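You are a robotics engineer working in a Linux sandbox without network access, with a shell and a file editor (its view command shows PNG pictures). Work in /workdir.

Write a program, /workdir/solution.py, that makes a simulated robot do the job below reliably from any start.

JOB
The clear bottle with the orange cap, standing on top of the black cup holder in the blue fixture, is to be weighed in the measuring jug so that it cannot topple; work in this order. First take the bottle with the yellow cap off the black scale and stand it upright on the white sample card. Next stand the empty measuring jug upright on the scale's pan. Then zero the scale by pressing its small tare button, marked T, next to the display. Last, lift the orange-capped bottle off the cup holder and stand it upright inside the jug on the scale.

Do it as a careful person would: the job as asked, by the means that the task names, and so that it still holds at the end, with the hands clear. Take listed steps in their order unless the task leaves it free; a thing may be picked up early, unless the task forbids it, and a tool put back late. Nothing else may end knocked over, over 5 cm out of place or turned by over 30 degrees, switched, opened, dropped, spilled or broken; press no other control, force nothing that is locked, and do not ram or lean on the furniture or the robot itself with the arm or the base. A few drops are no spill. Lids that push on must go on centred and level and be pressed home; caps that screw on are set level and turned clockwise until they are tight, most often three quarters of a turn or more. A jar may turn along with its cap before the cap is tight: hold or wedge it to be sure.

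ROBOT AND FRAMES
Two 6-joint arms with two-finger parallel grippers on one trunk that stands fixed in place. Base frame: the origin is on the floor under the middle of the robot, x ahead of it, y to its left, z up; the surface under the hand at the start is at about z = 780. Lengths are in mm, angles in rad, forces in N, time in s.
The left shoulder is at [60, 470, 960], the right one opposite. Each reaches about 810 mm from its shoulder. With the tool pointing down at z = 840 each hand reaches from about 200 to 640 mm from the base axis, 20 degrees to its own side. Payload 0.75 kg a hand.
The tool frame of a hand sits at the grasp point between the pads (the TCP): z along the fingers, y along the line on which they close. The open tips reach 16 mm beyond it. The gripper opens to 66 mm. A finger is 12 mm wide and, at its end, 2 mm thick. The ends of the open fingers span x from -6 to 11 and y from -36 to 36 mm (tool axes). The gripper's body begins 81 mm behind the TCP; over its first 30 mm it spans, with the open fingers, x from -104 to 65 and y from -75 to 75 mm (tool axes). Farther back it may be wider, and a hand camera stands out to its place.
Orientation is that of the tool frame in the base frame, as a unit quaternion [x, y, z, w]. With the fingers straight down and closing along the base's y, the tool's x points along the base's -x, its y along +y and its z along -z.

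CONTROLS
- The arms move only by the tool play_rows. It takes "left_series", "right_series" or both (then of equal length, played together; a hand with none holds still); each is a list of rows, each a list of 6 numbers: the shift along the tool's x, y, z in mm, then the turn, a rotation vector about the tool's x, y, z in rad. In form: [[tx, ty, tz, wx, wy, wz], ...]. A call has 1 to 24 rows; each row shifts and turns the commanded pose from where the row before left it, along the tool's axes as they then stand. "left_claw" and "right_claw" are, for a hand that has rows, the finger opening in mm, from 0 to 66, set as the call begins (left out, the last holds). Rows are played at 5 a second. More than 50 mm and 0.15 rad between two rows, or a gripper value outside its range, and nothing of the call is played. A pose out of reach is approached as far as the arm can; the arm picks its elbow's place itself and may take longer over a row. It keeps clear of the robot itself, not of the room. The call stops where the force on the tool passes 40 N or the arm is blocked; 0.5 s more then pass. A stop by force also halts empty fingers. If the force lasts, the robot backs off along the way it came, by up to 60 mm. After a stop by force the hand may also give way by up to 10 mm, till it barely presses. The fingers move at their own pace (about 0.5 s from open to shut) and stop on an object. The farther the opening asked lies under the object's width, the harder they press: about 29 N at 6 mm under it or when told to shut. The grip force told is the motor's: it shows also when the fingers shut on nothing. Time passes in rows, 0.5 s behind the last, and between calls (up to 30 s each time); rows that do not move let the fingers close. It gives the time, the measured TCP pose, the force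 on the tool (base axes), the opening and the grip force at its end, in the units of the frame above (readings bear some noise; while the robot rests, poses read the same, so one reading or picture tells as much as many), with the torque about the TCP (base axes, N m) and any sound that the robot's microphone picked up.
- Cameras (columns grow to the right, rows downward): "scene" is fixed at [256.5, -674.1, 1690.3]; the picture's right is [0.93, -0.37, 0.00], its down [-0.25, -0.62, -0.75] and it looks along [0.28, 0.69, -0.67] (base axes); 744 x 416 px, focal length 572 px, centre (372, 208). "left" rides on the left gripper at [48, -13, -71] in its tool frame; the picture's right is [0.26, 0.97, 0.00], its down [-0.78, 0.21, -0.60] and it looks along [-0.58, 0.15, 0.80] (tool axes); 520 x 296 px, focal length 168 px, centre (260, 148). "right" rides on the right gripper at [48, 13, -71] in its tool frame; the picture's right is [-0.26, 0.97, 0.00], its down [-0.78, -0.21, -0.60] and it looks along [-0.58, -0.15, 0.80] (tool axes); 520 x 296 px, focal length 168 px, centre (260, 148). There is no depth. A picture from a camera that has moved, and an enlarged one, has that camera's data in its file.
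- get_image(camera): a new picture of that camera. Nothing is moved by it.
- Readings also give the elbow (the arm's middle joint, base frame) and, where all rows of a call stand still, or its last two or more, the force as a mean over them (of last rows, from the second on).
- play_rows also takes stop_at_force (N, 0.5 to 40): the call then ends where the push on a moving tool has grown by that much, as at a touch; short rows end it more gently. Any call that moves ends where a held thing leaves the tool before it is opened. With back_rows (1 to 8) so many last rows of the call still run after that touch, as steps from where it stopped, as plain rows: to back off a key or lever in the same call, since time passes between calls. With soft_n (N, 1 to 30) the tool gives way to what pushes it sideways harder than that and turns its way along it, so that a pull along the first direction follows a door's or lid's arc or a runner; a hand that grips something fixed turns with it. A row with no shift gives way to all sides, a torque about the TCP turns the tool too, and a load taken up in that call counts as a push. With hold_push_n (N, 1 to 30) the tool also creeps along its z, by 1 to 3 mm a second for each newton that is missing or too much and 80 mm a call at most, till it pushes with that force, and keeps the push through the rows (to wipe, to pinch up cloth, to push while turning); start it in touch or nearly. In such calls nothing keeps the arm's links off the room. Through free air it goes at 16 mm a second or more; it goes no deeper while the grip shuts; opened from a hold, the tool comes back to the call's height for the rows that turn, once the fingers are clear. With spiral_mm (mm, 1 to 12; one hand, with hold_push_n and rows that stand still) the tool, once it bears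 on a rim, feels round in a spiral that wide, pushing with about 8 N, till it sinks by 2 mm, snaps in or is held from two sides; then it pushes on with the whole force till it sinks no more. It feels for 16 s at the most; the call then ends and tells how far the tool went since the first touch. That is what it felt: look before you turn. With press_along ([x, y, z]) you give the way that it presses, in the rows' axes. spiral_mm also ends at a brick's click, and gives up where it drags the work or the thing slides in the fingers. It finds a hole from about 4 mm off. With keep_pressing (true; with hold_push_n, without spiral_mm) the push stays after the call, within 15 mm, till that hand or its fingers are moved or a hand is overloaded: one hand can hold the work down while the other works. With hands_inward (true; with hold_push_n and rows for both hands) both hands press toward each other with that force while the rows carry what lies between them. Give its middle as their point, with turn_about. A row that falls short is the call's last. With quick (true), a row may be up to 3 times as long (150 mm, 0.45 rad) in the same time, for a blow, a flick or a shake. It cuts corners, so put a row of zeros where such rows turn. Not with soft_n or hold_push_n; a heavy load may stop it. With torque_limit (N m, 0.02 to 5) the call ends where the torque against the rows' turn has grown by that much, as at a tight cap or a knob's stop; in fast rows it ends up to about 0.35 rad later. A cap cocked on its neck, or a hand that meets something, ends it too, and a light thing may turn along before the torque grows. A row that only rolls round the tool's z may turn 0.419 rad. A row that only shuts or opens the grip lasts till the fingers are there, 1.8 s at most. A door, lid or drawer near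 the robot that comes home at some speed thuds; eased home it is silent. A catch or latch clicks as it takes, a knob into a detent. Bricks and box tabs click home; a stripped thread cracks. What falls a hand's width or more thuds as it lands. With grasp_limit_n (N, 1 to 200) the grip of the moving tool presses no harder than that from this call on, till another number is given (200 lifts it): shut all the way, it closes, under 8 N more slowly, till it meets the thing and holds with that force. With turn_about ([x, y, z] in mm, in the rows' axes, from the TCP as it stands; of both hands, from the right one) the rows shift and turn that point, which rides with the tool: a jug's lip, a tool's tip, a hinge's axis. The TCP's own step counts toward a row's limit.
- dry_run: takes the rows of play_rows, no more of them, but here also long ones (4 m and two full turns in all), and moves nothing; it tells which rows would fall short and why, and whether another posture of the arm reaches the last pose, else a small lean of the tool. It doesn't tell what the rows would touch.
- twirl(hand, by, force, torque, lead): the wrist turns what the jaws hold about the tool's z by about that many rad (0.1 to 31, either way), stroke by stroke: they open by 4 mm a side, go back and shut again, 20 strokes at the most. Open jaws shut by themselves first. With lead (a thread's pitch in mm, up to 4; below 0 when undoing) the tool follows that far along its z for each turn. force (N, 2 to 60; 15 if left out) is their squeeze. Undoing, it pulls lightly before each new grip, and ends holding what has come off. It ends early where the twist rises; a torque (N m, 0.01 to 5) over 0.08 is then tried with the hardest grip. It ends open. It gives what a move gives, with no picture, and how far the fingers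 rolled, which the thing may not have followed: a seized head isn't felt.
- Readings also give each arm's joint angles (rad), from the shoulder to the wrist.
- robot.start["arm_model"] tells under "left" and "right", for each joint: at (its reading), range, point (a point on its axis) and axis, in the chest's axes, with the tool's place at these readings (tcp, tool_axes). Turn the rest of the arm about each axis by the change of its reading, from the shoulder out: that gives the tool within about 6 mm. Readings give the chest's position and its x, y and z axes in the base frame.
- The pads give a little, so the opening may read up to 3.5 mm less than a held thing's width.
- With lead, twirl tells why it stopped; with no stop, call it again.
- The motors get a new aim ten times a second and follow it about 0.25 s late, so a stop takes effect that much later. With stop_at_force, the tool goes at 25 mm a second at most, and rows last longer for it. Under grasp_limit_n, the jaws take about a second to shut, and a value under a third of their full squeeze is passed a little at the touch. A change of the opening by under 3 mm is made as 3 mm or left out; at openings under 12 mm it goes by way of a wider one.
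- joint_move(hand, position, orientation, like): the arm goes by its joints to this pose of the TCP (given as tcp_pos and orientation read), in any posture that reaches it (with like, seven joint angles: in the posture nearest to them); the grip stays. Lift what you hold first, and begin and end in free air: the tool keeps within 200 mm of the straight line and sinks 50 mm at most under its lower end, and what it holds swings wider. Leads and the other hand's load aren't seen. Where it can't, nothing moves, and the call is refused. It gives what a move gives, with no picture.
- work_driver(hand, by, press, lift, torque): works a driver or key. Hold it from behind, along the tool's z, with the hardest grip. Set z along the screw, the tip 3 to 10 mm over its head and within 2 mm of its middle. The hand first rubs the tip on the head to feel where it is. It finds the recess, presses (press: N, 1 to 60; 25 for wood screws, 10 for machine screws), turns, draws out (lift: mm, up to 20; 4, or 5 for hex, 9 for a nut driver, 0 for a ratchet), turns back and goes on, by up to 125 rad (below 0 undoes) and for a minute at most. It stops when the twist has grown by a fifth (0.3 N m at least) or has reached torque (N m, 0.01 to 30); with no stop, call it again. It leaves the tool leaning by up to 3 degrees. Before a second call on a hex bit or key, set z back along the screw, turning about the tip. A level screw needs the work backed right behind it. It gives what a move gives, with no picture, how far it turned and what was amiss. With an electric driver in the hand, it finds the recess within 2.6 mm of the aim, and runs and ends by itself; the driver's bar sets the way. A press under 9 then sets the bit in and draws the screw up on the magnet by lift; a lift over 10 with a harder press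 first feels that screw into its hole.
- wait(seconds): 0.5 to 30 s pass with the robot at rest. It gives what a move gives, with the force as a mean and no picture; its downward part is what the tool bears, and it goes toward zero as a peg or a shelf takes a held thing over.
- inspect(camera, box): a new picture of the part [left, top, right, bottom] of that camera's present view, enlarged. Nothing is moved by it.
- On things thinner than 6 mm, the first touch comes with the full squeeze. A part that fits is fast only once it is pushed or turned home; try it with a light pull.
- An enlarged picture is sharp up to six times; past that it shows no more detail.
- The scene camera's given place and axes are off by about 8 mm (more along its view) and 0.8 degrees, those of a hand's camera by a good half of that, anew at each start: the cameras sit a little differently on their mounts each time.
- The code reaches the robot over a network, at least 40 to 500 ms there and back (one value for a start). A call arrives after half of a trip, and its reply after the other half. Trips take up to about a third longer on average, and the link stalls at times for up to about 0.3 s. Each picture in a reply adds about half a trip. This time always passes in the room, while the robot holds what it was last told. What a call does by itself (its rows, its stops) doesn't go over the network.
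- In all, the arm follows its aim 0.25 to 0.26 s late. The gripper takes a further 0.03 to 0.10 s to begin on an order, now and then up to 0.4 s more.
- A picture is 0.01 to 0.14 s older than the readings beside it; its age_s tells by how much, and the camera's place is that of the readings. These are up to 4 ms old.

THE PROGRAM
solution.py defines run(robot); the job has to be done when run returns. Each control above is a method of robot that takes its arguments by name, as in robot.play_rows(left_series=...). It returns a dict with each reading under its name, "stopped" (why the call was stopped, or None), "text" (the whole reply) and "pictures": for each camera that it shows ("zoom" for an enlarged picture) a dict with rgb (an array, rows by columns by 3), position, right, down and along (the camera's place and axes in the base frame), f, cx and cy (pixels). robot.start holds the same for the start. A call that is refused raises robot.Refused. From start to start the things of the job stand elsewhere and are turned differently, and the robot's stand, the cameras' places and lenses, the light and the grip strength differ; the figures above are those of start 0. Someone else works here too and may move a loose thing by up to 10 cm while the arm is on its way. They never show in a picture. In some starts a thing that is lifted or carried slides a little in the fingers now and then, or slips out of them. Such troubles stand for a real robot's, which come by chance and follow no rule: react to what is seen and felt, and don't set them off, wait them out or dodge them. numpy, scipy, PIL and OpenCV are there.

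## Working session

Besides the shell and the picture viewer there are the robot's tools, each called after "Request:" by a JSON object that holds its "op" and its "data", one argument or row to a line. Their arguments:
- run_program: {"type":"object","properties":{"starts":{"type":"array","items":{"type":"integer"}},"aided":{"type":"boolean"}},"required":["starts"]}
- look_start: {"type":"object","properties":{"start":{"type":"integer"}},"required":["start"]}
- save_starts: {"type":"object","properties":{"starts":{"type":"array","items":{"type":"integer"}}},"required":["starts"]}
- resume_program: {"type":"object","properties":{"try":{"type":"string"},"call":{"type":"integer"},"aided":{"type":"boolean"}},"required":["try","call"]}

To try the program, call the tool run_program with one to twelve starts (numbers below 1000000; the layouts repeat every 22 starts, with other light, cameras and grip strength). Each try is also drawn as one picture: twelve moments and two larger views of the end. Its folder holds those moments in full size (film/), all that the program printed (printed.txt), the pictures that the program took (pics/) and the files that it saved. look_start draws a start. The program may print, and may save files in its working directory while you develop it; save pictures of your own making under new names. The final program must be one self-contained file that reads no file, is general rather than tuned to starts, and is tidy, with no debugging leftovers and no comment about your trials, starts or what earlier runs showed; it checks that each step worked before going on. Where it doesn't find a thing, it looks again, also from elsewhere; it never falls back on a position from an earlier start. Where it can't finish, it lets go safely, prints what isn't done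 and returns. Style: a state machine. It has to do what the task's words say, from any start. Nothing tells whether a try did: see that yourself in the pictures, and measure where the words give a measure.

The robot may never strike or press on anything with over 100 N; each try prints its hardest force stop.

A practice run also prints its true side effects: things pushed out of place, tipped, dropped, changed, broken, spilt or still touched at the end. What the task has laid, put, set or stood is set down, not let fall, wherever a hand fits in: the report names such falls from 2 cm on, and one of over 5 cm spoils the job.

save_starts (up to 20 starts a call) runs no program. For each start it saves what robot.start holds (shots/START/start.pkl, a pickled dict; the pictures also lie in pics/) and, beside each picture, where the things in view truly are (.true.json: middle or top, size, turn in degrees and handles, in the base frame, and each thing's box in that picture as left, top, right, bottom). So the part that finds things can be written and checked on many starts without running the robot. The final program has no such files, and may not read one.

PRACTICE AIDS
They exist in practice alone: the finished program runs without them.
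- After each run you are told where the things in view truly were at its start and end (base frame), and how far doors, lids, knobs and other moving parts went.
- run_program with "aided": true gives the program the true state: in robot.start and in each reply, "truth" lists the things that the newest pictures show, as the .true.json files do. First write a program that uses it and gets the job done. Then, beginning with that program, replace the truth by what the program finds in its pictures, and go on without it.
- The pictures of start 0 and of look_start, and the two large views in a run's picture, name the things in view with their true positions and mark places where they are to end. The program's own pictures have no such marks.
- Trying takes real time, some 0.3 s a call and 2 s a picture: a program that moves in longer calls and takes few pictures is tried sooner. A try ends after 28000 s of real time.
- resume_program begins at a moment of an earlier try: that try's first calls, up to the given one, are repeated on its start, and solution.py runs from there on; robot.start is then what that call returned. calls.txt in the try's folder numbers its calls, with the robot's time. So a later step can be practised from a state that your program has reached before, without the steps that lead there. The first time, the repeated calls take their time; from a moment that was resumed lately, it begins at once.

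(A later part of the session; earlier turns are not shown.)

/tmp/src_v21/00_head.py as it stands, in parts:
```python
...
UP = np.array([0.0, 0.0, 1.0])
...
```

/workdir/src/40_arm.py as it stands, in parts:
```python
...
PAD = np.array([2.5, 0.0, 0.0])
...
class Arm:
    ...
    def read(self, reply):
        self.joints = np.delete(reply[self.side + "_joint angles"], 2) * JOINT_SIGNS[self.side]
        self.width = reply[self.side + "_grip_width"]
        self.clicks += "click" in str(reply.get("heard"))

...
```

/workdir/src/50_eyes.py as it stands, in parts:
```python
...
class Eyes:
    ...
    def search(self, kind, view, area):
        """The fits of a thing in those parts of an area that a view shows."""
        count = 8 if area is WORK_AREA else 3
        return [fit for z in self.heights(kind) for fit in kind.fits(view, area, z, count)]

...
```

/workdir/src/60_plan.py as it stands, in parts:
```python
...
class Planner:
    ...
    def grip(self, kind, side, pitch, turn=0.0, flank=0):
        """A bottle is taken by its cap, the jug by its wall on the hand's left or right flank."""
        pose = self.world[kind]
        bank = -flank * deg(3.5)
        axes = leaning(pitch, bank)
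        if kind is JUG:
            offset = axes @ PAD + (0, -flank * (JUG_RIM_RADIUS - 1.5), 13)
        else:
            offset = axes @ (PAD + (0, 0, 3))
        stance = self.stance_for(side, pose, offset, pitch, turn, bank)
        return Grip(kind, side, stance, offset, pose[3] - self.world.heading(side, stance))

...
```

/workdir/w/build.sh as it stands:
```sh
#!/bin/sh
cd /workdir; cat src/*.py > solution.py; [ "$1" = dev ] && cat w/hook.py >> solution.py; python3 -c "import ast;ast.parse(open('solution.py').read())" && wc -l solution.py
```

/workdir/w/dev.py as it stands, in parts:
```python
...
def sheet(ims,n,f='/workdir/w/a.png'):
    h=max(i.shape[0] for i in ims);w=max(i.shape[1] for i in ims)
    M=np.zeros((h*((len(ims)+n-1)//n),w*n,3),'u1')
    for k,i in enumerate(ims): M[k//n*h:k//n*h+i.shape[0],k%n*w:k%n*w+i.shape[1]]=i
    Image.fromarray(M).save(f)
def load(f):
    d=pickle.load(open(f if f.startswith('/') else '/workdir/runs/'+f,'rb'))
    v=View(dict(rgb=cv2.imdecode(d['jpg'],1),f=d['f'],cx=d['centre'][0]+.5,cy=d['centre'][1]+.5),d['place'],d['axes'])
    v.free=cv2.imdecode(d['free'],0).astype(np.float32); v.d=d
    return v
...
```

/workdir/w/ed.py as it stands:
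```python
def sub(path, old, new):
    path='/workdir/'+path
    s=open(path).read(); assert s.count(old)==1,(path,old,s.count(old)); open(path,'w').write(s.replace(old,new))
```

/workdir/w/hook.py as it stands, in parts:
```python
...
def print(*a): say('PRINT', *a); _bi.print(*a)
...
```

```bash
cd /workdir && awk '/^== approach O/{f=1} f' runs/027_start185/log.txt | grep -v "^    \(new\|at\)" | head -42 | cut -c1-260
```

```text
== approach O t=285 call=168 cpu=27 
   jump r [475.0, -358.0, 1236.0] p90 t0 miss [-1.6 -0.1  1. ]
   glide r [697.0, -298.0, 1236.0] p90 t0 miss [ 0.2 -0.5 -1.7] w 65.9 c 175 q3 1.18 F 20
  look right c 177 seen SJYO Cs-1.81/1.0 Oh+0.80/1.0
    err [ 1.4 -0.7  1.4] [ 0.1  0.1  0.   0.4 -0.7 -0.5  0.   0.1 -0. ] mount [-1.   0.1  2.8] 2.54
== pick_up O t=302 call=177 cpu=27 
   glide r [749.0, -284.0, 1236.0] p90 t0 miss [-1.2  2.3  3.6] w 65.9 c 186 q3 0.76 F 14
   glide r [749.0, -284.0, 1236.0] p90 t0 miss [0.2 0.  0.1] w 65.9 c 187 q3 0.76 F 9
  look None c 188 seen O 
  confirms O True scene
   glide r [758.0, -281.0, 1214.0] p90 t0 miss [-0.7  0.2  3. ] w 65.9 c 189 q3 0.78 F 7
   glide r [762.0, -280.0, 1202.0] p90 t0 miss [ 0.4  0.7 -1.5] w 65.9 c 190 q3 0.79 F 7
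      inhand O [-3, -3, -86, 0, 38] tcp [764.0, -280.0, 1197.0] t 326.4 c 191 gf 32.9
   claw 0.0 38.2 miss [ 1.3  0.4 -4.6]
== lift O t=326 call=191 cpu=28 
      truth O [747.0, -286.0, 1146.0, 18.0, 0.0, 1050.0] 
   glide r [747.0, -284.0, 1242.0] p90 t0 miss [ 2.3  1.3 -8.6] w 38.2 c 192 q3 0.76 F 12
      truth O [746.0, -286.0, 1154.0, 18.0, 1.0, 1058.0] 
   glide r [747.0, -284.0, 1242.0] p90 t0 miss [ 1.  -0.1 -1.1] w 38.2 c 193 q3 0.75 F 8
== carry O t=330 call=193 cpu=28 
      truth O [741.0, -289.0, 1165.0, 18.0, 1.0, 1068.0] 
   glide r [743.0, -285.0, 1251.0] p90 t0 miss [-0.9 -2.4  1.6] w 38.2 c 194 q3 0.74 F 10
  STOPPED play_rows stopped in row 6 (right hand): the held thing left the tool; the commanded pose is now the measured one [] [([0.284, 0.492, 0.0, 0.745, 0.0, 0.323, 0.009], [-10.9, -2.2, -1.4], 0.0)]
  SOUND 333.9 heard thud
      truth O [960.0, -464.0, 846.0, 53.0, 105.0, 780.0] 
      inhand O [186, -248, -453, 105, 0] tcp [712.0, -279.0, 1299.0] t 333.9 c 195 gf 23.6
PRINT Setback in carry: the right arm was stopped: stopped in row 6 (right hand): the held thing left the tool; the commanded pose is now the measured one
== recover O t=334 call=195 cpu=28 
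  SOUND 336.0 heard thud
      truth O [960.0, -501.0, 816.0, 54.0, 89.0, 765.0] 
   claw 2.0 2.0 miss [-0.  -0.   0.4]
   claw 7.0 6.0 miss [-0.  -0.   0.4]
   claw 66.0 66.0 miss [ 0.  -0.1  0.4]
   glide r [699.0, -283.0, 1333.0] p90 t0 miss [-10.2  -5.1  21.6] w 66.0 c 200 q3 0.56 F 15
   glide r [473.0, -349.0, 1333.0] p90 t0 miss [-6.4 -2.3  7.8] w 66.0 c 208 q3 1.73 F 18
   jump r [278.0, -571.0, 1120.0] p0 t0 miss [-2.6  0.5  5.2]
   jump l [214.0, 654.0, 1120.0] p0 t0 miss [-1.8 -2.4  0.6]
  look None c 211 seen SJY Cs-1.81/1.0 Os-0.07/0.0
== search O t=368 call=211 cpu=29 
   jump l [278.0, 571.0, 1120.0] p0 t0 miss [-3.2 -1.3 -0. ]
   jump r [300.0, -470.0, 1120.0] p0 t0 miss [-2.8 -1.4  4.2]
  look None c 214 seen SJY Cs-1.83/1.0 Os-0.07/0.0
```

View /workdir/runs/027_start185/film.png

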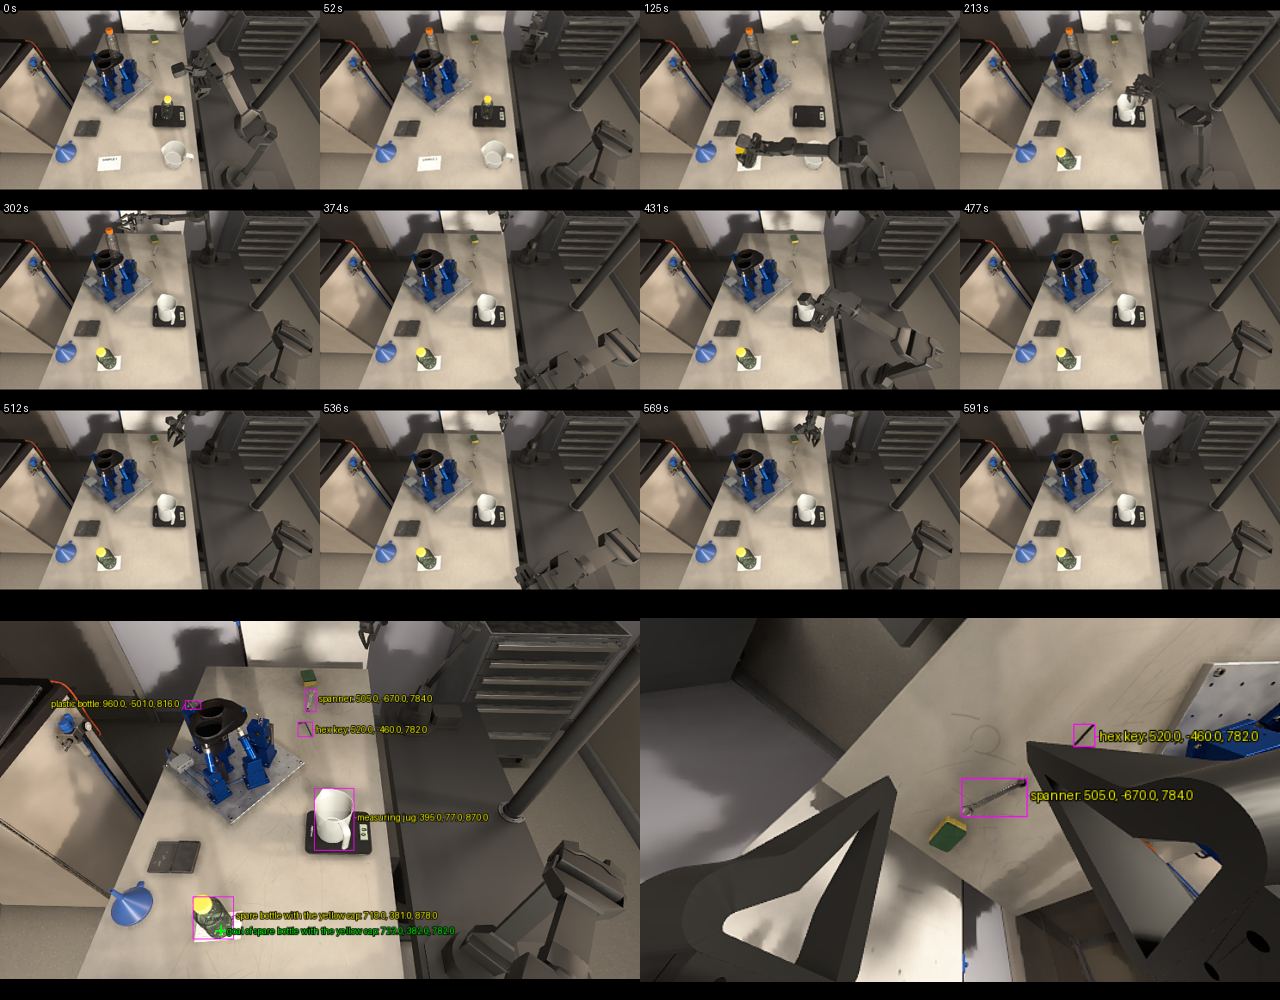

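```bash
cd /workdir && cat > w/t25.py <<'E'
import re,glob,numpy as np
n={'Y':0,'J':0,'O':0}
for d in sorted(glob.glob('runs/0[12][0-9]_start*')):
    try: L=open(d+'/log.txt').read()
    except: continue
    if 'PRINT fault' in L and 'fault None' not in L and 'blind' not in L: continue
    for seg in re.split(r'(?m)^== pick_up ',L)[1:]:
        k=seg[0]
        if ' - release' in seg: seg=seg[:seg.index(' - release')]
        R=[(np.array(eval(m[1])),eval(m[2]),float(m[3])) for m in re.finditer(r'inhand \w (\[.*?\]) tcp (\[.*?\]) t (\S+)',seg)]
        if not R: continue
        n[k]+=1
        p=re.search(r' p(\d+) ',seg)[1]
        dz=[r[0][2]-R[0][0][2] for r in R]
        if min(dz)<-5:
            i=next(i for i,z in enumerate(dz) if z<-4.5)
            print(d[5:],k,'p'+p,'first',R[0][0].tolist(),'->',[(r[0].tolist(),round(r[2]-R[0][2],1),round(r[1][2]-R[0][1][2])) for r in (R[i],R[int(np.argmin(dz))])])
print(n)
E
python3 w/t25.py | cut -c1-200
```

```text
018_start126 Y p30 first [-3, -4, -91, 0, 40] -> [([-2, -5, -98, 0, 40], 2.4, 23), ([-2, -5, -98, 0, 40], 2.4, 23)]
019_start126 J p0 first [-16, 45, -59, 1, 2] -> [([-16, 43, -70, 1, 2], 2.1, 38), ([-13, 41, -76, 1, 2], 10.4, 54)]
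019_start137 Y p78 first [1, 5, -88, 0, 40] -> [([0, 7, -94, 0, 40], 27.0, 102), ([0, 7, -94, 0, 40], 27.0, 102)]
020_start143 J p30 first [-9, 49, -57, 1, 5] -> [([-6, 47, -76, 2, 4], 2.4, 33), ([-6, 51, -77, 2, 4], 14.4, 55)]
023_start169 J p42 first [-16, 61, -60, 1, 4] -> [([2, 60, -77, 10, 4], 2.9, 42), ([2, 60, -77, 10, 4], 2.9, 42)]
023_start170 J p0 first [-12, 45, -57, 1, 2] -> [([-9, 44, -66, 1, 2], 9.0, 58), ([-9, 44, -66, 1, 2], 9.0, 58)]
023_start171 Y p70 first [-2, 1, -76, 0, 37] -> [([0, 2, -82, 3, 38], 2.5, 38), ([-2, 2, -86, 3, 37], 10.5, 48)]
024_start171 J p0 first [-16, 65, -59, 0, 3] -> [([-7, 64, -69, 5, 3], 2.3, 36), ([-9, 61, -70, 6, 3], 12.8, 62)]
024_start179 J p30 first [5, 48, -61, 1, 3] -> [([1, 27, -77, 19, 11], 3.9, 40), ([1, 27, -77, 19, 11], 3.9, 40)]
024_start181 Y p78 first [2, 6, -90, 0, 40] -> [([-1, 10, -95, 0, 40], 14.8, 214), ([1, 4, -97, 1, 40], 22.2, 98)]
025_start185 J p0 first [-12, 47, -57, 0, 2] -> [([-12, 47, -66, 1, 2], 10.3, 59), ([-12, 47, -66, 1, 2], 10.3, 59)]
025_start194 J p30 first [-7, 64, -55, 4, 3] -> [([-4, 64, -67, 3, 3], 2.2, 27), ([-4, 64, -67, 3, 3], 2.2, 27)]
026_start169 O p90 first [7, -4, -91, 2, 40] -> [([6, -3, -104, 2, 41], 3.8, 29), ([6, 0, -108, 3, 38], 12.6, 48)]
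026_start198 J p15 first [-12, 59, -56, 3, 3] -> [([-13, 57, -66, 0, 2], 2.4, 42), ([-12, 56, -70, 1, 2], 20.0, 54)]
026_start199 J p42 first [14, -53, -60, 4, 4] -> [([13, -50, -71, 2, 3], 10.8, 54), ([13, -50, -71, 2, 3], 10.8, 54)]
027_start170 J p0 first [-14, 46, -57, 0, 2] -> [([-13, 45, -63, 1, 2], 9.1, 58), ([-13, 45, -63, 1, 2], 9.1, 58)]
027_start185 O p90 first [-3, -3, -86, 0, 38] -> [([186, -248, -453, 105, 0], 7.5, 102), ([186, -248, -453, 105, 0], 7.5, 102)]
{'Y': 95, 'J': 94, 'O': 89}
```

```bash
cd /workdir && ls runs/027_start185/ | grep -E "v1[6-9]" ; python3 - <<'E'
exec(open('/workdir/w/dev.py').read())
z=pickle.load(open('runs/007_start0/zooms.pkl','rb'))
a=[z[2]['rgb'],z[4]['rgb']]
v=load('027_start185/v177_right.pkl')
sheet([a[0][:,200:544],a[1][:,200:544],cv2.resize(v.rgb,None,fx=1.4,fy=1.4)],3)
E
```

```text
v165_scene.pkl
v166_right.pkl
v167_right.pkl
v168_right_z.pkl
v176_scene.pkl
v177_right.pkl
v188_scene.pkl
```

View /workdir/w/a.png

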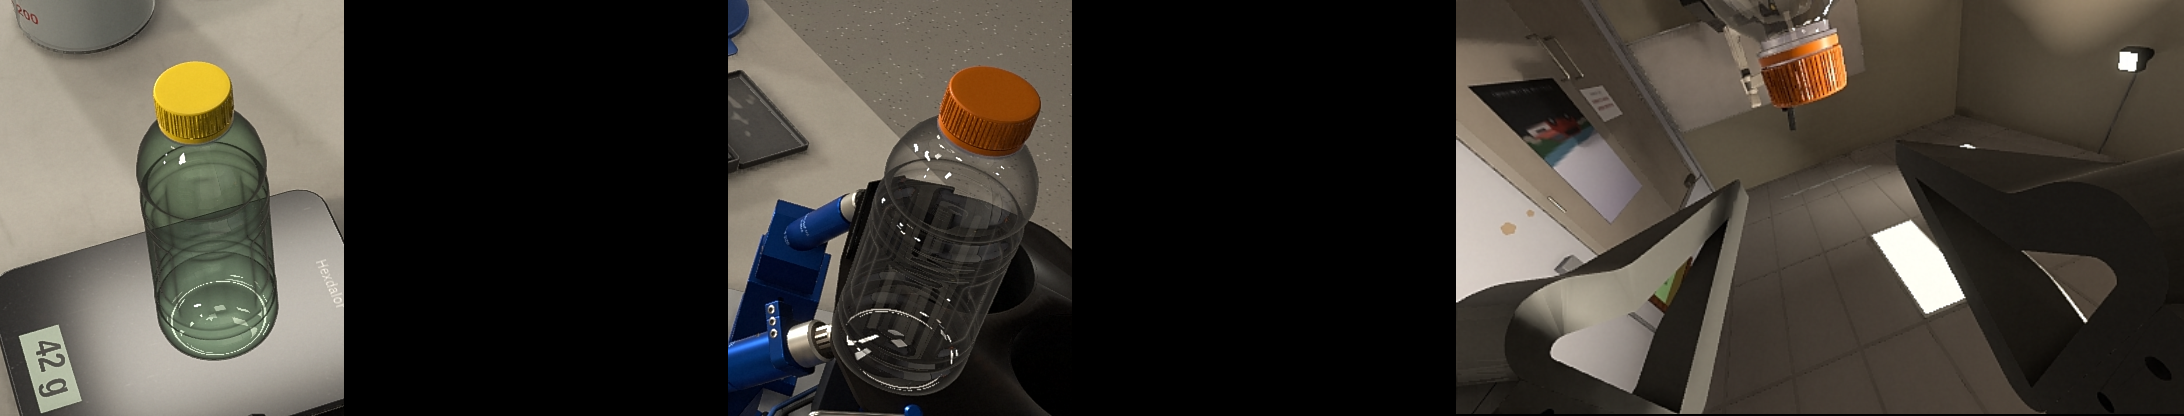

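```bash
cd /workdir && grep -n "" runs/027_start185/calls.txt | sed -n 186,198p; cat > solution.py <<'E'
import numpy as np
def run(robot):
    def rep(o,tag):
        t=[x for x in o.get('truth',[]) if x['name']=='plastic bottle']
        print(tag,o['right_tcp_pos'],o['right_grip_width'],o['right_grasp_force'],[(x['centre'],x.get('tilt')) for x in t])
    Z=[[0]*6]*3
    for k in range(10):
        o=robot.play_rows(right_series=Z,right_claw=0);rep(o,'shut')
        robot.play_rows(right_series=Z,right_claw=min(o['right_grip_width']+7,66))
        robot.play_rows(right_series=Z,right_claw=66)
        o=robot.play_rows(right_series=[[1.5,0,0,0,0,0]]*2+Z[:1]);print('  open at',o['right_tcp_pos'][2])
E
```

```text
186:186 318.7 s play_rows
187:187 320.1 s play_rows
188:188 320.5 s get_image
189:189 322.8 s play_rows
190:190 324.6 s play_rows
191:191 326.4 s play_rows
192:192 328.8 s play_rows
193:193 330.1 s play_rows
194:194 331.7 s play_rows
195:195 333.9 s play_rows
196:196 336.0 s play_rows
197:197 337.7 s play_rows
198:198 339.6 s play_rows
```

Request:
{"op": "resume_program", "data": {
  "try": "027_start185",
  "call": 190,
  "aided": true
}}

```text
start 185: the program ran to its end; ended at 404 s after 40 calls; force stops 0; side effects: bottle is still touched; picture: runs/028_start185/film.png
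truly, at the start (base frame, mm): spare bottle with the yellow cap middle [398.0, 68.0, 893.0], turned -90.0 degrees; test card top [723.0, 382.0, 782.0], turned -178.0 degrees; measuring jug middle [346.0, 359.0, 852.0], turned 170.0 degrees; bench scale pan top [398.0, 68.0, 798.0], turned -90.0 degrees; plastic bottle middle [761.0, -282.0, 1111.0], turned 18.0 degrees; jug top [360.0, 357.0, 784.0], turned 170.0 degrees; bottle cap middle [398.0, 68.0, 983.0], turned -90.0 degrees; hex key middle [520.0, -460.0, 782.0], turned -70.0 degrees; clamp lever middle [624.0, -245.0, 954.0], turned to 0.0 degrees (shut 0.0, open 75.0)
truly, at the end (base frame, mm): spare bottle with the yellow cap middle [718.0, 381.0, 878.0], turned -44.0 degrees; test card top [723.0, 382.0, 782.0], turned -178.0 degrees; measuring jug middle [395.0, 77.0, 870.0], turned 115.0 degrees; bench scale pan top [398.0, 68.0, 798.0], turned -90.0 degrees; plastic bottle middle [765.0, -283.0, 1111.0], turned 26.0 degrees; jug top [401.0, 63.0, 802.0], turned 115.0 degrees; bottle cap middle [765.0, -283.0, 1201.0], turned 26.0 degrees; front hold-down finger middle [696.0, -270.0, 1019.0], turned to 0.0 degrees (shut 0.0, open 80.0); front probe tip middle [725.0, -204.0, 1004.0], slid to 3.4 (shut 0.0, open 4.0); twin cup holder middle [815.0, -243.0, 969.0], turned -129.0 degrees; rear hold-down finger middle [900.0, -288.0, 1020.0], turned to -0.0 degrees (shut 0.0, open 80.0); black star knob middle [669.0, -226.0, 960.0], turned to 0.0 degrees (shut 0.0, open 270.0); clamp lever middle [624.0, -245.0, 954.0], turned to 0.0 degrees (shut 0.0, open 75.0)
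truly, parts that move: clamp lever turns from 0 (shut) to 75 (open) degrees: 0 at the start, 0 to 0 on the way, 0 at the end; front hold-down finger turns from 0 (shut) to 80 (open) degrees: 0 at the start, 0 to 0 on the way, 0 at the end; black star knob turns from 0 (shut) to 270 (open) degrees: 0 at the start, 0 to 0 on the way, 0 at the end; front probe tip slides from 0 (shut) to 4 (open) mm: 3.2 at the start, 3.2 to 3.4 on the way, 3.4 at the end; height gauge slide slides from 0 (shut) to 190 (open) mm: 0 at the start, 0 to 0 on the way, 0 at the end; rear hold-down finger turns from 0 (shut) to 80 (open) degrees: -0 at the start, -0 to -0 on the way, -0 at the end; rear steel lock screw turns from 0 (shut) to 180 (open) degrees: 0 at the start, 0 to 0 on the way, 0 at the end
shut [762.2, -281.2, 1195.8] 38.2 33.3 [([761.0, -283.0, 1111.0], 0)]
  open at 1189.5
shut [763.1, -282.1, 1189.4] 38.0 33.4 [([762.0, -285.0, 1112.0], 0)]
  open at 1186.6
shut [763.1, -281.5, 1186.9] 38.0 33.2 [([762.0, -284.0, 1111.0], 0)]
  open at 1182.4
shut [763.2, -282.2, 1186.6] 38.0 32.7 [([762.0, -285.0, 1111.0], 0)]
  open at 1179.3
shut [762.2, -282.1, 1186.5] 38.1 32.6 [([762.0, -284.0, 1111.0], 1)]
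  open at 1184.3
shut [761.5, -281.9, 1187.0] 38.0 32.8 [([761.0, -284.0, 1111.0], 1)]
  open at 1179.8
shut [760.9, -281.3, 1185.6] 39.3 32.8 [([764.0, -283.0, 1111.0], 0)]
  open at 1176.0
shut [761.6, -281.6, 1175.5] 57.9 33.1 [([765.0, -282.0, 1111.0], 0)]
  open at 1170.8
shut [762.1, -281.9, 1169.9] 61.9 32.8 [([765.0, -283.0, 1111.0], 0)]
  open at 1167.8
shut [762.2, -281.8, 1167.2] 64.0 32.5 [([765.0, -283.0, 1111.0], 0)]
  open at 1166.1
```

```bash
cd /workdir && python3 - <<'E'
exec(open('/workdir/w/ed.py').read())
sub('src/60_plan.py','''        """A bottle is taken by its cap, the jug by its wall on the hand's left or right flank."""
''','''        """A bottle is taken by its cap, with the fingers reaching down to its neck; the jug by its
        wall, on the hand's left or right flank."""
''')
sub('src/60_plan.py','''offset = axes @ (PAD + (0, 0, 3))
''','''offset = axes @ (PAD + (0, 0, 3)) + 8 * (1 - np.cos(pitch)) * UP
''')
E
python3 w/rep.py 027 | cut -c1-330; grep -h confirms runs/027_*/log.txt | sort | uniq -c; echo; for d in runs/0[12][0-9]_start*; do awk -v d=$d '/^== put_down O/{f=1} f&&/truth J/{print d,$0}' $d/log.txt 2>/dev/null | head -2; done | cut -c1-120 | head
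```

```text
027_start170 Y3 J4 O2 calibrate@12 apY@43 pk li ca pd apJ@72 pk li ca SLID J [1, -1, -6, 1, 0] pd aim@105 tare@122 <click> apO@140 pk li ca pd review@206 "ok" t307 n215 cpu46 Fmax24
027_start171 Y1 J3 O3 calibrate@16 search@55 apY@90 pk li ca pd apJ@143 pk li ca pd aim@181 tare@195 <click> apO@213 pk li ca pd review@279 "ok" t400 n290 cpu53 Fmax23
027_start176 Y8 J9 O4 calibrate@8 apY@40 pk li ca pd apJ@81 pk MOVED J in pick_up [7, -4, 2, -5, 2] li ca pd aim@121 tare@139 <click> apO@158 pk li ca pd review@226 "ok" t293 n231 cpu35 Fmax24
027_start177 Y6 J4 O3 calibrate@8 apY@39 pk li ca pd apJ@83 pk li ca pd TILT J 5 in release aim@123 tare@138 <click> <click> apO@157 pk li ca pd review@219 "ok" t373 n223 cpu29 Fmax29
027_start179 Y4 J4 O3 calibrate@8 apY@43 pk li ca pd apJ@102 MOVED J in approach [-7, -30, 0, 0, 0] MOVED J in approach [-10, -47, 0, 1, 0] "!approach: the jug is not seen where it was" recover@116 apJ@125 pk li ca pd aim@164 tare@179 <click> apO@200 pk li ca pd review@271 "ok" t355 n275 cpu38 Fmax25
027_start183 Y1 J4 O2 calibrate@8 apY@41 pk li ca pd apJ@90 MOVED J in approach [10, 51, 0, -1, 0] MOVED J in approach [1, 7, 0, 0, 0] MOVED J in approach [1, 8, 0, 0, 0] apJ@97 pk li ca pd aim@142 tare@160 <click> apO@182 pk li ca pd review@262 "ok" t336 n267 cpu38 Fmax31
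027_start185 Y6 J5 O795 calibrate@9 apY@42 pk li ca SLID Y [-8, -2, 5, 0, -3] pd apJ@96 pk li ca pd aim@131 tare@149 <click> apO@168 pk li ca <thud> TILT O 105 in carry SLID O [189, -245, -367, 105, -38] "!carry: the right arm was stopped: stopped in row 6 (right hand)" recover@195 <thud> MOVED O in recover [0, -37, -30, 1, -16]
027_start188 Y1 J4 O2 calibrate@8 apY@40 pk li ca pd apJ@99 pk li ca pd aim@142 tare@157 <click> apO@175 pk li ca pd review@249 "ok" t299 n253 cpu32 Fmax24
027_start189 Y3 J6 O3 calibrate@8 apY@39 pk li ca pd apJ@78 pk li ca pd aim@115 tare@131 <click> apO@151 pk li ca pd review@220 "ok" t334 n224 cpu28 Fmax25
027_start196 Y2 J6 O2 calibrate@8 apY@39 pk li ca pd apJ@82 pk TILT J 5 in pick_up li ca pd aim@139 tare@155 <click> apO@178 pk li ca pd review@252 "ok" t418 n257 cpu35 Fmax28
027_start197 Y4 J0 O7 calibrate@8 apY@38 pk li ca pd apJ@73 pk li ca pd aim@116 tare@131 <click> apO@151 pk li ca pd review@213 "ok" t312 n217 cpu28 Fmax27
027_start198 Y4 J7 O1 calibrate@8 apY@38 pk li ca pd apJ@78 pk MOVED J in pick_up [4, -7, 2, -7, 2] li ca pd aim@116 tare@133 <click> apO@152 pk li ca pd review@218 "ok" t284 n222 cpu30 Fmax24
      3   confirms J True hand
      9   confirms J True scene
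      4   confirms O True hand
      8   confirms O True scene
      8   confirms Y True hand
      4   confirms Y True scene

runs/019_start137       truth J [407.0, -192.0, 870.0, -68.0, 0.0, 798.0] 
```

```bash
cd /workdir && awk '/^== approach J/{f=1} /^== lift J/{f=0} f' runs/027_start179/log.txt | grep -v "^    \(new\|at\|err\)" | head -40 | cut -c1-200
```

```text
== approach J t=110 call=102 cpu=21 
   glide l [462.0, 318.0, 1120.0] p70 t0 miss [-2.   1.4  5.8] w 65.5 c 105 q3 2.18 F 17
   jump l [278.0, 571.0, 1120.0] p0 t0 miss [-0.3 -1.9  2.4]
   jump r [241.0, -80.0, 1120.0] p30 t-45 miss [-0.9 -1.6 -5.7]
      truth J [313.0, 73.0, 852.0, -20.0, 0.0, 780.0] 
   glide r [301.0, 47.0, 995.0] p30 t-45 miss [-1.4 -4.1 -3.8] w 65.9 c 111 q3 1.17 F 21
      truth J [303.0, 26.0, 852.0, -19.0, 0.0, 780.0] 
   glide r [301.0, 47.0, 995.0] p30 t-45 miss [ 1.3  0.5 -1.7] w 65.9 c 113 q3 1.14 F 9
  look right c 116 seen CYO Ss-0.80/1.0 Js+0.90/1.0 Jz-0.62/1.0 Js-0.63/1.0 Sh-0.51/0.3 Ch+1.22/0.9 Jh+0.79/0.6 Yh+1.07/1.0
PRINT Setback in approach: the jug is not seen where it was
== recover J t=130 call=116 cpu=23 
   glide r [301.0, 47.0, 1029.0] p30 t-45 miss [ 1.3  1.6 -5.7] w 65.9 c 117 q3 1.04 F 10
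   glide r [241.0, -80.0, 1120.0] p30 t-45 miss [-2.2  0.1  0.5] w 65.9 c 120 q3 1.47 F 18
   jump r [359.0, -609.0, 1120.0] p0 t0 miss [0.7 0.1 4.3]
   jump l [278.0, 571.0, 1120.0] p0 t0 miss [-1.9 -2.2  2. ]
    put J [289.6  34.8 925.2 341.4]
  look None c 125 seen SCJYO Js+1.98/1.0 Jz+1.44/1.0
== approach J t=146 call=125 cpu=25 
   jump r [235.0, -138.0, 1120.0] p0 t-60 miss [0.4 1.  2. ]
   glide r [294.0, -26.0, 1001.0] p0 t-60 miss [-1.7 -2.4 -6.4] w 65.9 c 129 q3 1.09 F 20
   glide r [294.0, -26.0, 1001.0] p0 t-60 miss [ 0.2  2.8 -2.8] w 65.9 c 130 q3 1.08 F 5
  look right c 132 seen SJYO Ss-0.68/1.0 Cs-1.61/1.0 Sh+1.92/0.9 Ch-0.46/1.0 Jh+1.02/0.8 Yh-0.00/0.0
== pick_up J t=158 call=132 cpu=26 
   glide r [294.0, -23.0, 946.0] p0 t-60 miss [-0.9  0.2  1. ] w 65.9 c 134 q3 1.22 F 8
  look None c 135 seen J 
  confirms J True scene
   glide r [294.0, -23.0, 924.0] p0 t-60 miss [0.2 2.4 0.4] w 65.9 c 136 q3 1.26 F 8
   glide r [294.0, -23.0, 912.0] p0 t-60 miss [ 0.2 -0.3 -1.9] w 65.9 c 137 q3 1.29 F 8
      truth J [299.0, 26.0, 853.0, -15.0, 0.0, 780.0] 
      inhand J [7, 49, -56, 0, 3] tcp [294.0, -23.0, 909.0] t 168.8 c 138 gf 33.4
   claw 0.0 3.4 miss [-0.  -0.6 -3.3]
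```

```bash
cd /workdir && w/build.sh dev
```

```text
1799 solution.py
```

Request:
{"op": "run_program", "data": {
  "starts": [185,169,126,137,143,181,194,199],
  "aided": true
}}

```text
start 185: the program ran to its end; ended at 421 s after 244 calls; force stops 0; side effects: none; picture: runs/029_start185/film.png
truly, at the start (base frame, mm): spare bottle with the yellow cap middle [398.0, 68.0, 893.0], turned -90.0 degrees; test card top [723.0, 382.0, 782.0], turned -178.0 degrees; measuring jug middle [346.0, 359.0, 852.0], turned 170.0 degrees; bench scale pan top [398.0, 68.0, 798.0], turned -90.0 degrees; plastic bottle middle [761.0, -282.0, 1111.0], turned 18.0 degrees; jug top [360.0, 357.0, 784.0], turned 170.0 degrees; bottle cap middle [398.0, 68.0, 983.0], turned -90.0 degrees; hex key middle [520.0, -460.0, 782.0], turned -70.0 degrees; clamp lever middle [624.0, -245.0, 954.0], turned to 0.0 degrees (shut 0.0, open 75.0)
truly, at the end (base frame, mm): spare bottle with the yellow cap middle [728.0, 383.0, 878.0], turned -45.0 degrees; measuring jug middle [393.0, 78.0, 870.0], turned 114.0 degrees; bench scale pan top [398.0, 68.0, 798.0], turned -90.0 degrees; bench scale tare button middle [294.0, 13.0, 799.0], slid to -0.0 (shut 0.0, open 2.0); plastic bottle middle [401.0, 64.0, 897.0], turned 60.0 degrees; jug top [399.0, 65.0, 802.0], turned 114.0 degrees; spanner middle [505.0, -670.0, 784.0], turned -96.0 degrees; hex key middle [520.0, -460.0, 782.0], turned -70.0 degrees
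truly, parts that move: clamp lever turns from 0 (shut) to 75 (open) degrees: 0 at the start, 0 to 0 on the way, 0 at the end; bench scale tare button slides from 0 (shut) to 2 (open) mm: -0 at the start, -0 to 2 on the way, -0 at the end; front hold-down finger turns from 0 (shut) to 80 (open) degrees: 0 at the start, 0 to 0 on the way, 0 at the end; black star knob turns from 0 (shut) to 270 (open) degrees: 0 at the start, 0 to 0 on the way, 0 at the end; brass thumb screw turns from 0 (shut) to 360 (open) degrees: 0 at the start, 0 to 0 on the way, 0 at the end; height gauge on key slides from 0 (shut) to 3 (open) mm: -0 at the start, -0 to -0 on the way, -0 at the end; height gauge slide slides from 0 (shut) to 190 (open) mm: 0 at the start, 0 to 0 on the way, 0 at the end; front probe tip slides from 0 (shut) to 4 (open) mm: 3.2 at the start, 3.2 to 3.4 on the way, 3.4 at the end
The job is done.

start 169: the program ran to its end; ended at 401 s after 247 calls; force stops 0; side effects: none; picture: runs/029_start169/film.png
truly, at the start (base frame, mm): spare bottle with the yellow cap middle [398.0, -96.0, 893.0], turned -90.0 degrees; test card top [665.0, 262.0, 782.0], turned 111.0 degrees; measuring jug middle [425.0, 236.0, 852.0], turned 81.0 degrees; bench scale pan top [398.0, -96.0, 798.0], turned -90.0 degrees; bench scale tare button middle [294.0, -151.0, 799.0], slid to -0.0 (shut 0.0, open 2.0); plastic bottle middle [742.0, -262.0, 1111.0], turned -74.0 degrees; bottle cap middle [650.0, 594.0, 1000.0], turned -60.0 degrees; clamp lever middle [624.0, -295.0, 954.0], turned to 0.0 degrees (shut 0.0, open 75.0); bottle cap middle [398.0, -96.0, 983.0], turned -90.0 degrees; hex key middle [520.0, -510.0, 782.0], turned -70.0 degrees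; front hold-down finger middle [696.0, -320.0, 1019.0], turned to 0.0 degrees (shut 0.0, open 80.0)
truly, at the end (base frame, mm): spare bottle with the yellow cap middle [666.0, 261.0, 878.0], turned -50.0 degrees; test card top [665.0, 262.0, 782.0], turned 111.0 degrees; measuring jug middle [394.0, -86.0, 870.0], turned 108.0 degrees; plastic bottle middle [402.0, -99.0, 897.0], turned -43.0 degrees; hex key middle [520.0, -510.0, 782.0], turned -70.0 degrees; spanner middle [505.0, -720.0, 784.0], turned -96.0 degrees
truly, parts that move: bench scale tare button slides from 0 (shut) to 2 (open) mm: -0 at the start, -0 to 2 on the way, -0 at the end; clamp lever turns from 0 (shut) to 75 (open) degrees: 0 at the start, 0 to 0 on the way, 0 at the end; front hold-down finger turns from 0 (shut) to 80 (open) degrees: 0 at the start, 0 to 0 on the way, 0 at the end; black star knob turns from 0 (shut) to 270 (open) degrees: 0 at the start, 0 to 0 on the way, 0 at the end; brass thumb screw turns from 0 (shut) to 360 (open) degrees: 0 at the start, 0 to 0 on the way, 0 at the end; front probe tip slides from 0 (shut) to 4 (open) mm: 3.3 at the start, 3.3 to 3.4 on the way, 3.4 at the end; rear hold-down finger turns from 0 (shut) to 80 (open) degrees: -0 at the start, -0 to -0 on the way, -0 at the end
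The job is done.

start 126: the program ran to its end; ended at 313 s after 218 calls; force stops 0; side effects: none; picture: runs/029_start126/film.png
truly, at the start (base frame, mm): spare bottle with the yellow cap middle [398.0, 70.0, 893.0], turned -90.0 degrees; test card top [648.0, 290.0, 782.0], turned -93.0 degrees; measuring jug middle [362.0, 261.0, 852.0], turned 157.0 degrees; bench scale pan top [398.0, 70.0, 798.0], turned -90.0 degrees; bench scale tare button middle [294.0, 15.0, 799.0], slid to -0.0 (shut 0.0, open 2.0); plastic bottle middle [735.0, -239.0, 1111.0], turned 68.0 degrees; hex key middle [520.0, -460.0, 782.0], turned -70.0 degrees; clamp lever middle [624.0, -245.0, 954.0], turned to 0.0 degrees (shut 0.0, open 75.0); bottle cap middle [398.0, 70.0, 983.0], turned -90.0 degrees
truly, at the end (base frame, mm): spare bottle with the yellow cap middle [650.0, 291.0, 878.0], turned -58.0 degrees; test card top [648.0, 290.0, 782.0], turned -93.0 degrees; measuring jug middle [394.0, 81.0, 870.0], turned 115.0 degrees; bench scale pan top [398.0, 70.0, 798.0], turned -90.0 degrees; bench scale tare button middle [294.0, 15.0, 799.0], slid to -0.0 (shut 0.0, open 2.0); plastic bottle middle [400.0, 70.0, 897.0], turned 106.0 degrees; jug top [400.0, 67.0, 802.0], turned 115.0 degrees; tall bottle middle [650.0, 760.0, 893.0], turned -60.0 degrees; spanner middle [505.0, -670.0, 784.0], turned -96.0 degrees; hex key middle [520.0, -460.0, 782.0], turned -70.0 degrees
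truly, parts that move: bench scale tare button slides from 0 (shut) to 2 (open) mm: -0 at the start, -0 to 2 on the way, -0 at the end; clamp lever turns from 0 (shut) to 75 (open) degrees: 0 at the start, 0 to 0 on the way, 0 at the end; front hold-down finger turns from 0 (shut) to 80 (open) degrees: 0 at the start, 0 to 0 on the way, 0 at the end; black star knob turns from 0 (shut) to 270 (open) degrees: 0 at the start, 0 to 0 on the way, 0 at the end; brass thumb screw turns from 0 (shut) to 360 (open) degrees: 0 at the start, 0 to 0 on the way, 0 at the end; rear hold-down finger turns from 0 (shut) to 80 (open) degrees: -0 at the start, -0 to -0 on the way, -0 at the end
The job is done.

start 137: the program ran to its end; ended at 363 s after 233 calls; force stops 0; side effects: none; picture: runs/029_start137/film.png
truly, at the start (base frame, mm): spare bottle with the yellow cap middle [398.0, -185.0, 893.0], turned -90.0 degrees; test card top [702.0, 168.0, 782.0], turned -136.0 degrees; measuring jug middle [443.0, 29.0, 852.0], turned -56.0 degrees; bench scale pan top [398.0, -185.0, 798.0], turned -90.0 degrees; bench scale tare button middle [294.0, -240.0, 799.0], slid to -0.0 (shut 0.0, open 2.0); plastic bottle middle [739.0, -288.0, 1111.0], turned 38.0 degrees; jug top [435.0, 41.0, 784.0], turned -56.0 degrees; bottle cap middle [398.0, -185.0, 983.0], turned -90.0 degrees; bottle cap middle [650.0, 505.0, 1000.0], turned -60.0 degrees; clamp lever middle [624.0, -295.0, 954.0], turned to 0.0 degrees (shut 0.0, open 75.0); hex key middle [520.0, -510.0, 782.0], turned -70.0 degrees; brass thumb screw middle [636.0, -302.0, 921.0], turned to 0.0 degrees (shut 0.0, open 360.0); front hold-down finger middle [696.0, -320.0, 1019.0], turned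 to 0.0 degrees (shut 0.0, open 80.0); tall bottle middle [650.0, 505.0, 893.0], turned -60.0 degrees
truly, at the end (base frame, mm): spare bottle with the yellow cap middle [700.0, 166.0, 878.0], turned -53.0 degrees; test card top [702.0, 168.0, 782.0], turned -136.0 degrees; measuring jug middle [408.0, -196.0, 870.0], turned -60.0 degrees; plastic bottle middle [405.0, -188.0, 897.0], turned 63.0 degrees; hex key middle [520.0, -510.0, 782.0], turned -70.0 degrees; bottle cap middle [405.0, -188.0, 987.0], turned 63.0 degrees; spanner middle [505.0, -720.0, 784.0], turned -96.0 degrees
truly, parts that move: bench scale tare button slides from 0 (shut) to 2 (open) mm: -0 at the start, -0 to 2 on the way, -0 at the end; clamp lever turns from 0 (shut) to 75 (open) degrees: 0 at the start, 0 to 0 on the way, 0 at the end; brass thumb screw turns from 0 (shut) to 360 (open) degrees: 0 at the start, 0 to 0 on the way, 0 at the end; front hold-down finger turns from 0 (shut) to 80 (open) degrees: 0 at the start, 0 to 0 on the way, 0 at the end; black star knob turns from 0 (shut) to 270 (open) degrees: 0 at the start, 0 to 0 on the way, 0 at the end; front probe tip slides from 0 (shut) to 4 (open) mm: 3.2 at the start, 3.2 to 3.4 on the way, 3.4 at the end; left probe tip slides from 0 (shut) to 4 (open) mm: 3 at the start, 3 to 3 on the way, 3 at the end; rear hold-down finger turns from 0 (shut) to 80 (open) degrees: -0 at the start, -0 to -0 on the way, -0 at the end
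The job is done.

start 143: the program ran to its end; ended at 328 s after 235 calls; force stops 0; side effects: none; picture: runs/029_start143/film.png
truly, at the start (base frame, mm): spare bottle with the yellow cap middle [398.0, -74.0, 893.0], turned -90.0 degrees; test card top [652.0, 302.0, 782.0], turned -58.0 degrees; measuring jug middle [297.0, 166.0, 852.0], turned 180.0 degrees; bench scale pan top [398.0, -74.0, 798.0], turned -90.0 degrees; bench scale tare button middle [294.0, -129.0, 799.0], slid to -0.0 (shut 0.0, open 2.0); plastic bottle middle [748.0, -284.0, 1111.0], turned 47.0 degrees; bottle cap middle [650.0, 616.0, 1000.0], turned -60.0 degrees; clamp lever middle [624.0, -295.0, 954.0], turned to 0.0 degrees (shut 0.0, open 75.0); hex key middle [520.0, -510.0, 782.0], turned -70.0 degrees; bottle cap middle [398.0, -74.0, 983.0], turned -90.0 degrees; brass thumb screw middle [636.0, -302.0, 921.0], turned to 0.0 degrees (shut 0.0, open 360.0); front hold-down finger middle [696.0, -320.0, 1019.0], turned to 0.0 degrees (shut 0.0, open 80.0)
truly, at the end (base frame, mm): spare bottle with the yellow cap middle [656.0, 301.0, 878.0], turned -48.0 degrees; test card top [652.0, 302.0, 782.0], turned -58.0 degrees; measuring jug middle [397.0, -67.0, 870.0], turned 113.0 degrees; bench scale tare button middle [294.0, -129.0, 799.0], slid to -0.0 (shut 0.0, open 2.0); plastic bottle middle [404.0, -74.0, 897.0], turned 80.0 degrees; bottle cap middle [650.0, 616.0, 1000.0], turned -60.0 degrees; tall bottle middle [650.0, 616.0, 893.0], turned -60.0 degrees; sample bottle two middle [610.0, 736.0, 875.0], turned -98.0 degrees
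truly, parts that move: bench scale tare button slides from 0 (shut) to 2 (open) mm: -0 at the start, -0 to 2 on the way, -0 at the end; clamp lever turns from 0 (shut) to 75 (open) degrees: 0 at the start, 0 to 0 on the way, 0 at the end; brass thumb screw turns from 0 (shut) to 360 (open) degrees: 0 at the start, 0 to 0 on the way, 0 at the end; front hold-down finger turns from 0 (shut) to 80 (open) degrees: 0 at the start, 0 to 0 on the way, 0 at the end; black star knob turns from 0 (shut) to 270 (open) degrees: 0 at the start, 0 to 0 on the way, 0 at the end; front probe tip slides from 0 (shut) to 4 (open) mm: 3.2 at the start, 3.2 to 3.4 on the way, 3.4 at the end; rear hold-down finger turns from 0 (shut) to 80 (open) degrees: -0 at the start, -0 to -0 on the way, -0 at the end; rear steel lock screw turns from 0 (shut) to 180 (open) degrees: 0 at the start, 0 to 0 on the way, 0 at the end
The job is done.

start 181: the program ran to its end; ended at 347 s after 246 calls; force stops 0; side effects: none; picture: runs/029_start181/film.png
truly, at the start (base frame, mm): spare bottle with the yellow cap middle [398.0, -185.0, 893.0], turned -90.0 degrees; test card top [702.0, 168.0, 782.0], turned -136.0 degrees; measuring jug middle [443.0, 29.0, 852.0], turned -56.0 degrees; bench scale pan top [398.0, -185.0, 798.0], turned -90.0 degrees; bench scale tare button middle [294.0, -240.0, 799.0], slid to -0.0 (shut 0.0, open 2.0); plastic bottle middle [739.0, -288.0, 1111.0], turned 38.0 degrees; jug top [435.0, 41.0, 784.0], turned -56.0 degrees; bottle cap middle [398.0, -185.0, 983.0], turned -90.0 degrees; bottle cap middle [650.0, 505.0, 1000.0], turned -60.0 degrees; hex key middle [520.0, -510.0, 782.0], turned -70.0 degrees; front hold-down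 finger middle [696.0, -320.0, 1019.0], turned to 0.0 degrees (shut 0.0, open 80.0); tall bottle middle [650.0, 505.0, 893.0], turned -60.0 degrees
truly, at the end (base frame, mm): spare bottle with the yellow cap middle [696.0, 168.0, 878.0], turned -53.0 degrees; test card top [702.0, 168.0, 782.0], turned -136.0 degrees; measuring jug middle [402.0, -199.0, 870.0], turned -73.0 degrees; bench scale tare button middle [294.0, -240.0, 799.0], slid to -0.0 (shut 0.0, open 2.0); plastic bottle middle [399.0, -185.0, 897.0], turned 63.0 degrees; bottle cap middle [650.0, 505.0, 1000.0], turned -60.0 degrees; sample bottle two middle [610.0, 625.0, 875.0], turned -98.0 degrees
truly, parts that move: bench scale tare button slides from 0 (shut) to 2 (open) mm: -0 at the start, -0 to 1.9 on the way, -0 at the end; front hold-down finger turns from 0 (shut) to 80 (open) degrees: 0 at the start, 0 to 0 on the way, 0 at the end; clamp lever turns from 0 (shut) to 75 (open) degrees: 0 at the start, 0 to 0 on the way, 0 at the end; brass thumb screw turns from 0 (shut) to 360 (open) degrees: 0 at the start, 0 to 0 on the way, 0 at the end; black star knob turns from 0 (shut) to 270 (open) degrees: 0 at the start, 0 to 0 on the way, 0 at the end; front probe tip slides from 0 (shut) to 4 (open) mm: 3.2 at the start, 3.2 to 3.4 on the way, 3.4 at the end; left probe tip slides from 0 (shut) to 4 (open) mm: 3 at the start, 3 to 3 on the way, 3 at the end; rear hold-down finger turns from 0 (shut) to 80 (open) degrees: -0 at the start, -0 to -0 on the way, -0 at the end
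The job is done.

start 194: the program ran to its end; ended at 317 s after 235 calls; force stops 0; side effects: none; picture: runs/029_start194/film.png
truly, at the start (base frame, mm): spare bottle with the yellow cap middle [398.0, -202.0, 893.0], turned -90.0 degrees; test card top [582.0, 239.0, 782.0], turned -8.0 degrees; measuring jug middle [375.0, 41.0, 852.0], turned -168.0 degrees; bench scale pan top [398.0, -202.0, 798.0], turned -90.0 degrees; bench scale tare button middle [294.0, -257.0, 799.0], slid to -0.0 (shut 0.0, open 2.0); plastic bottle middle [744.0, -256.0, 1111.0], turned -106.0 degrees; jug top [389.0, 44.0, 784.0], turned -168.0 degrees; bottle cap middle [398.0, -202.0, 983.0], turned -90.0 degrees; bottle cap middle [650.0, 488.0, 1000.0], turned -60.0 degrees; clamp lever middle [624.0, -295.0, 954.0], turned to 0.0 degrees (shut 0.0, open 75.0); hex key middle [520.0, -510.0, 782.0], turned -70.0 degrees; front hold-down finger middle [696.0, -320.0, 1019.0], turned to 0.0 degrees (shut 0.0, open 80.0); tall bottle middle [650.0, 488.0, 893.0], turned -60.0 degrees; sample bottle two middle [610.0, 608.0, 875.0], turned -98.0 degrees
truly, at the end (base frame, mm): spare bottle with the yellow cap middle [585.0, 237.0, 878.0], turned -51.0 degrees; test card top [582.0, 239.0, 782.0], turned -8.0 degrees; measuring jug middle [394.0, -189.0, 870.0], turned 115.0 degrees; plastic bottle middle [401.0, -199.0, 897.0], turned -85.0 degrees; hex key middle [520.0, -510.0, 782.0], turned -70.0 degrees; bottle cap middle [401.0, -199.0, 987.0], turned -85.0 degrees; spanner middle [505.0, -720.0, 784.0], turned -96.0 degrees
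truly, parts that move: bench scale tare button slides from 0 (shut) to 2 (open) mm: -0 at the start, -0 to 2 on the way, -0 at the end; clamp lever turns from 0 (shut) to 75 (open) degrees: 0 at the start, 0 to 0 on the way, 0 at the end; front hold-down finger turns from 0 (shut) to 80 (open) degrees: 0 at the start, 0 to 0 on the way, 0 at the end; brass thumb screw turns from 0 (shut) to 360 (open) degrees: 0 at the start, 0 to 0 on the way, 0 at the end; black star knob turns from 0 (shut) to 270 (open) degrees: 0 at the start, 0 to 0 on the way, 0 at the end; front probe tip slides from 0 (shut) to 4 (open) mm: 3.2 at the start, 3.2 to 3.4 on the way, 3.4 at the end; left probe tip slides from 0 (shut) to 4 (open) mm: 3 at the start, 3 to 3 on the way, 3 at the end; rear hold-down finger turns from 0 (shut) to 80 (open) degrees: -0 at the start, -0 to -0 on the way, -0 at the end
The job is done.

start 199: the program ran to its end; ended at 436 s after 278 calls; force stops 0; side effects: none; picture: runs/029_start199/film.png
truly, at the start (base frame, mm): spare bottle with the yellow cap middle [398.0, -79.0, 893.0], turned -90.0 degrees; test card top [702.0, 154.0, 782.0], turned 50.0 degrees; measuring jug middle [404.0, 172.0, 852.0], turned -23.0 degrees; bench scale pan top [398.0, -79.0, 798.0], turned -90.0 degrees; bench scale tare button middle [294.0, -134.0, 799.0], slid to -0.0 (shut 0.0, open 2.0); plastic bottle middle [749.0, -339.0, 1111.0], turned -122.0 degrees; clamp lever middle [624.0, -345.0, 954.0], turned to 0.0 degrees (shut 0.0, open 75.0); bottle cap middle [650.0, 611.0, 1000.0], turned -60.0 degrees; front hold-down finger middle [696.0, -370.0, 1019.0], turned to 0.0 degrees (shut 0.0, open 80.0); bottle cap middle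 [398.0, -79.0, 983.0], turned -90.0 degrees; black star knob middle [669.0, -326.0, 960.0], turned to 0.0 degrees (shut 0.0, open 270.0); hex key middle [520.0, -560.0, 782.0], turned -70.0 degrees
truly, at the end (base frame, mm): spare bottle with the yellow cap middle [705.0, 153.0, 878.0], turned -55.0 degrees; test card top [702.0, 154.0, 782.0], turned 50.0 degrees; measuring jug middle [410.0, -83.0, 870.0], turned -36.0 degrees; plastic bottle middle [400.0, -75.0, 897.0], turned -84.0 degrees; hex key middle [520.0, -560.0, 782.0], turned -70.0 degrees; clamp lever middle [624.0, -345.0, 954.0], turned to 0.0 degrees (shut 0.0, open 75.0)
truly, parts that move: bench scale tare button slides from 0 (shut) to 2 (open) mm: -0 at the start, -0 to 2 on the way, -0 at the end; clamp lever turns from 0 (shut) to 75 (open) degrees: 0 at the start, 0 to 0 on the way, 0 at the end; front hold-down finger turns from 0 (shut) to 80 (open) degrees: 0 at the start, 0 to 0 on the way, 0 at the end; black star knob turns from 0 (shut) to 270 (open) degrees: 0 at the start, 0 to 0 on the way, 0 at the end; brass thumb screw turns from 0 (shut) to 360 (open) degrees: 0 at the start, 0 to 0 on the way, 0 at the end; front probe tip slides from 0 (shut) to 4 (open) mm: 3.2 at the start, 3.2 to 3.4 on the way, 3.4 at the end; rear hold-down finger turns from 0 (shut) to 80 (open) degrees: -0 at the start, -0 to -0 on the way, -0 at the end
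The job is done.
```

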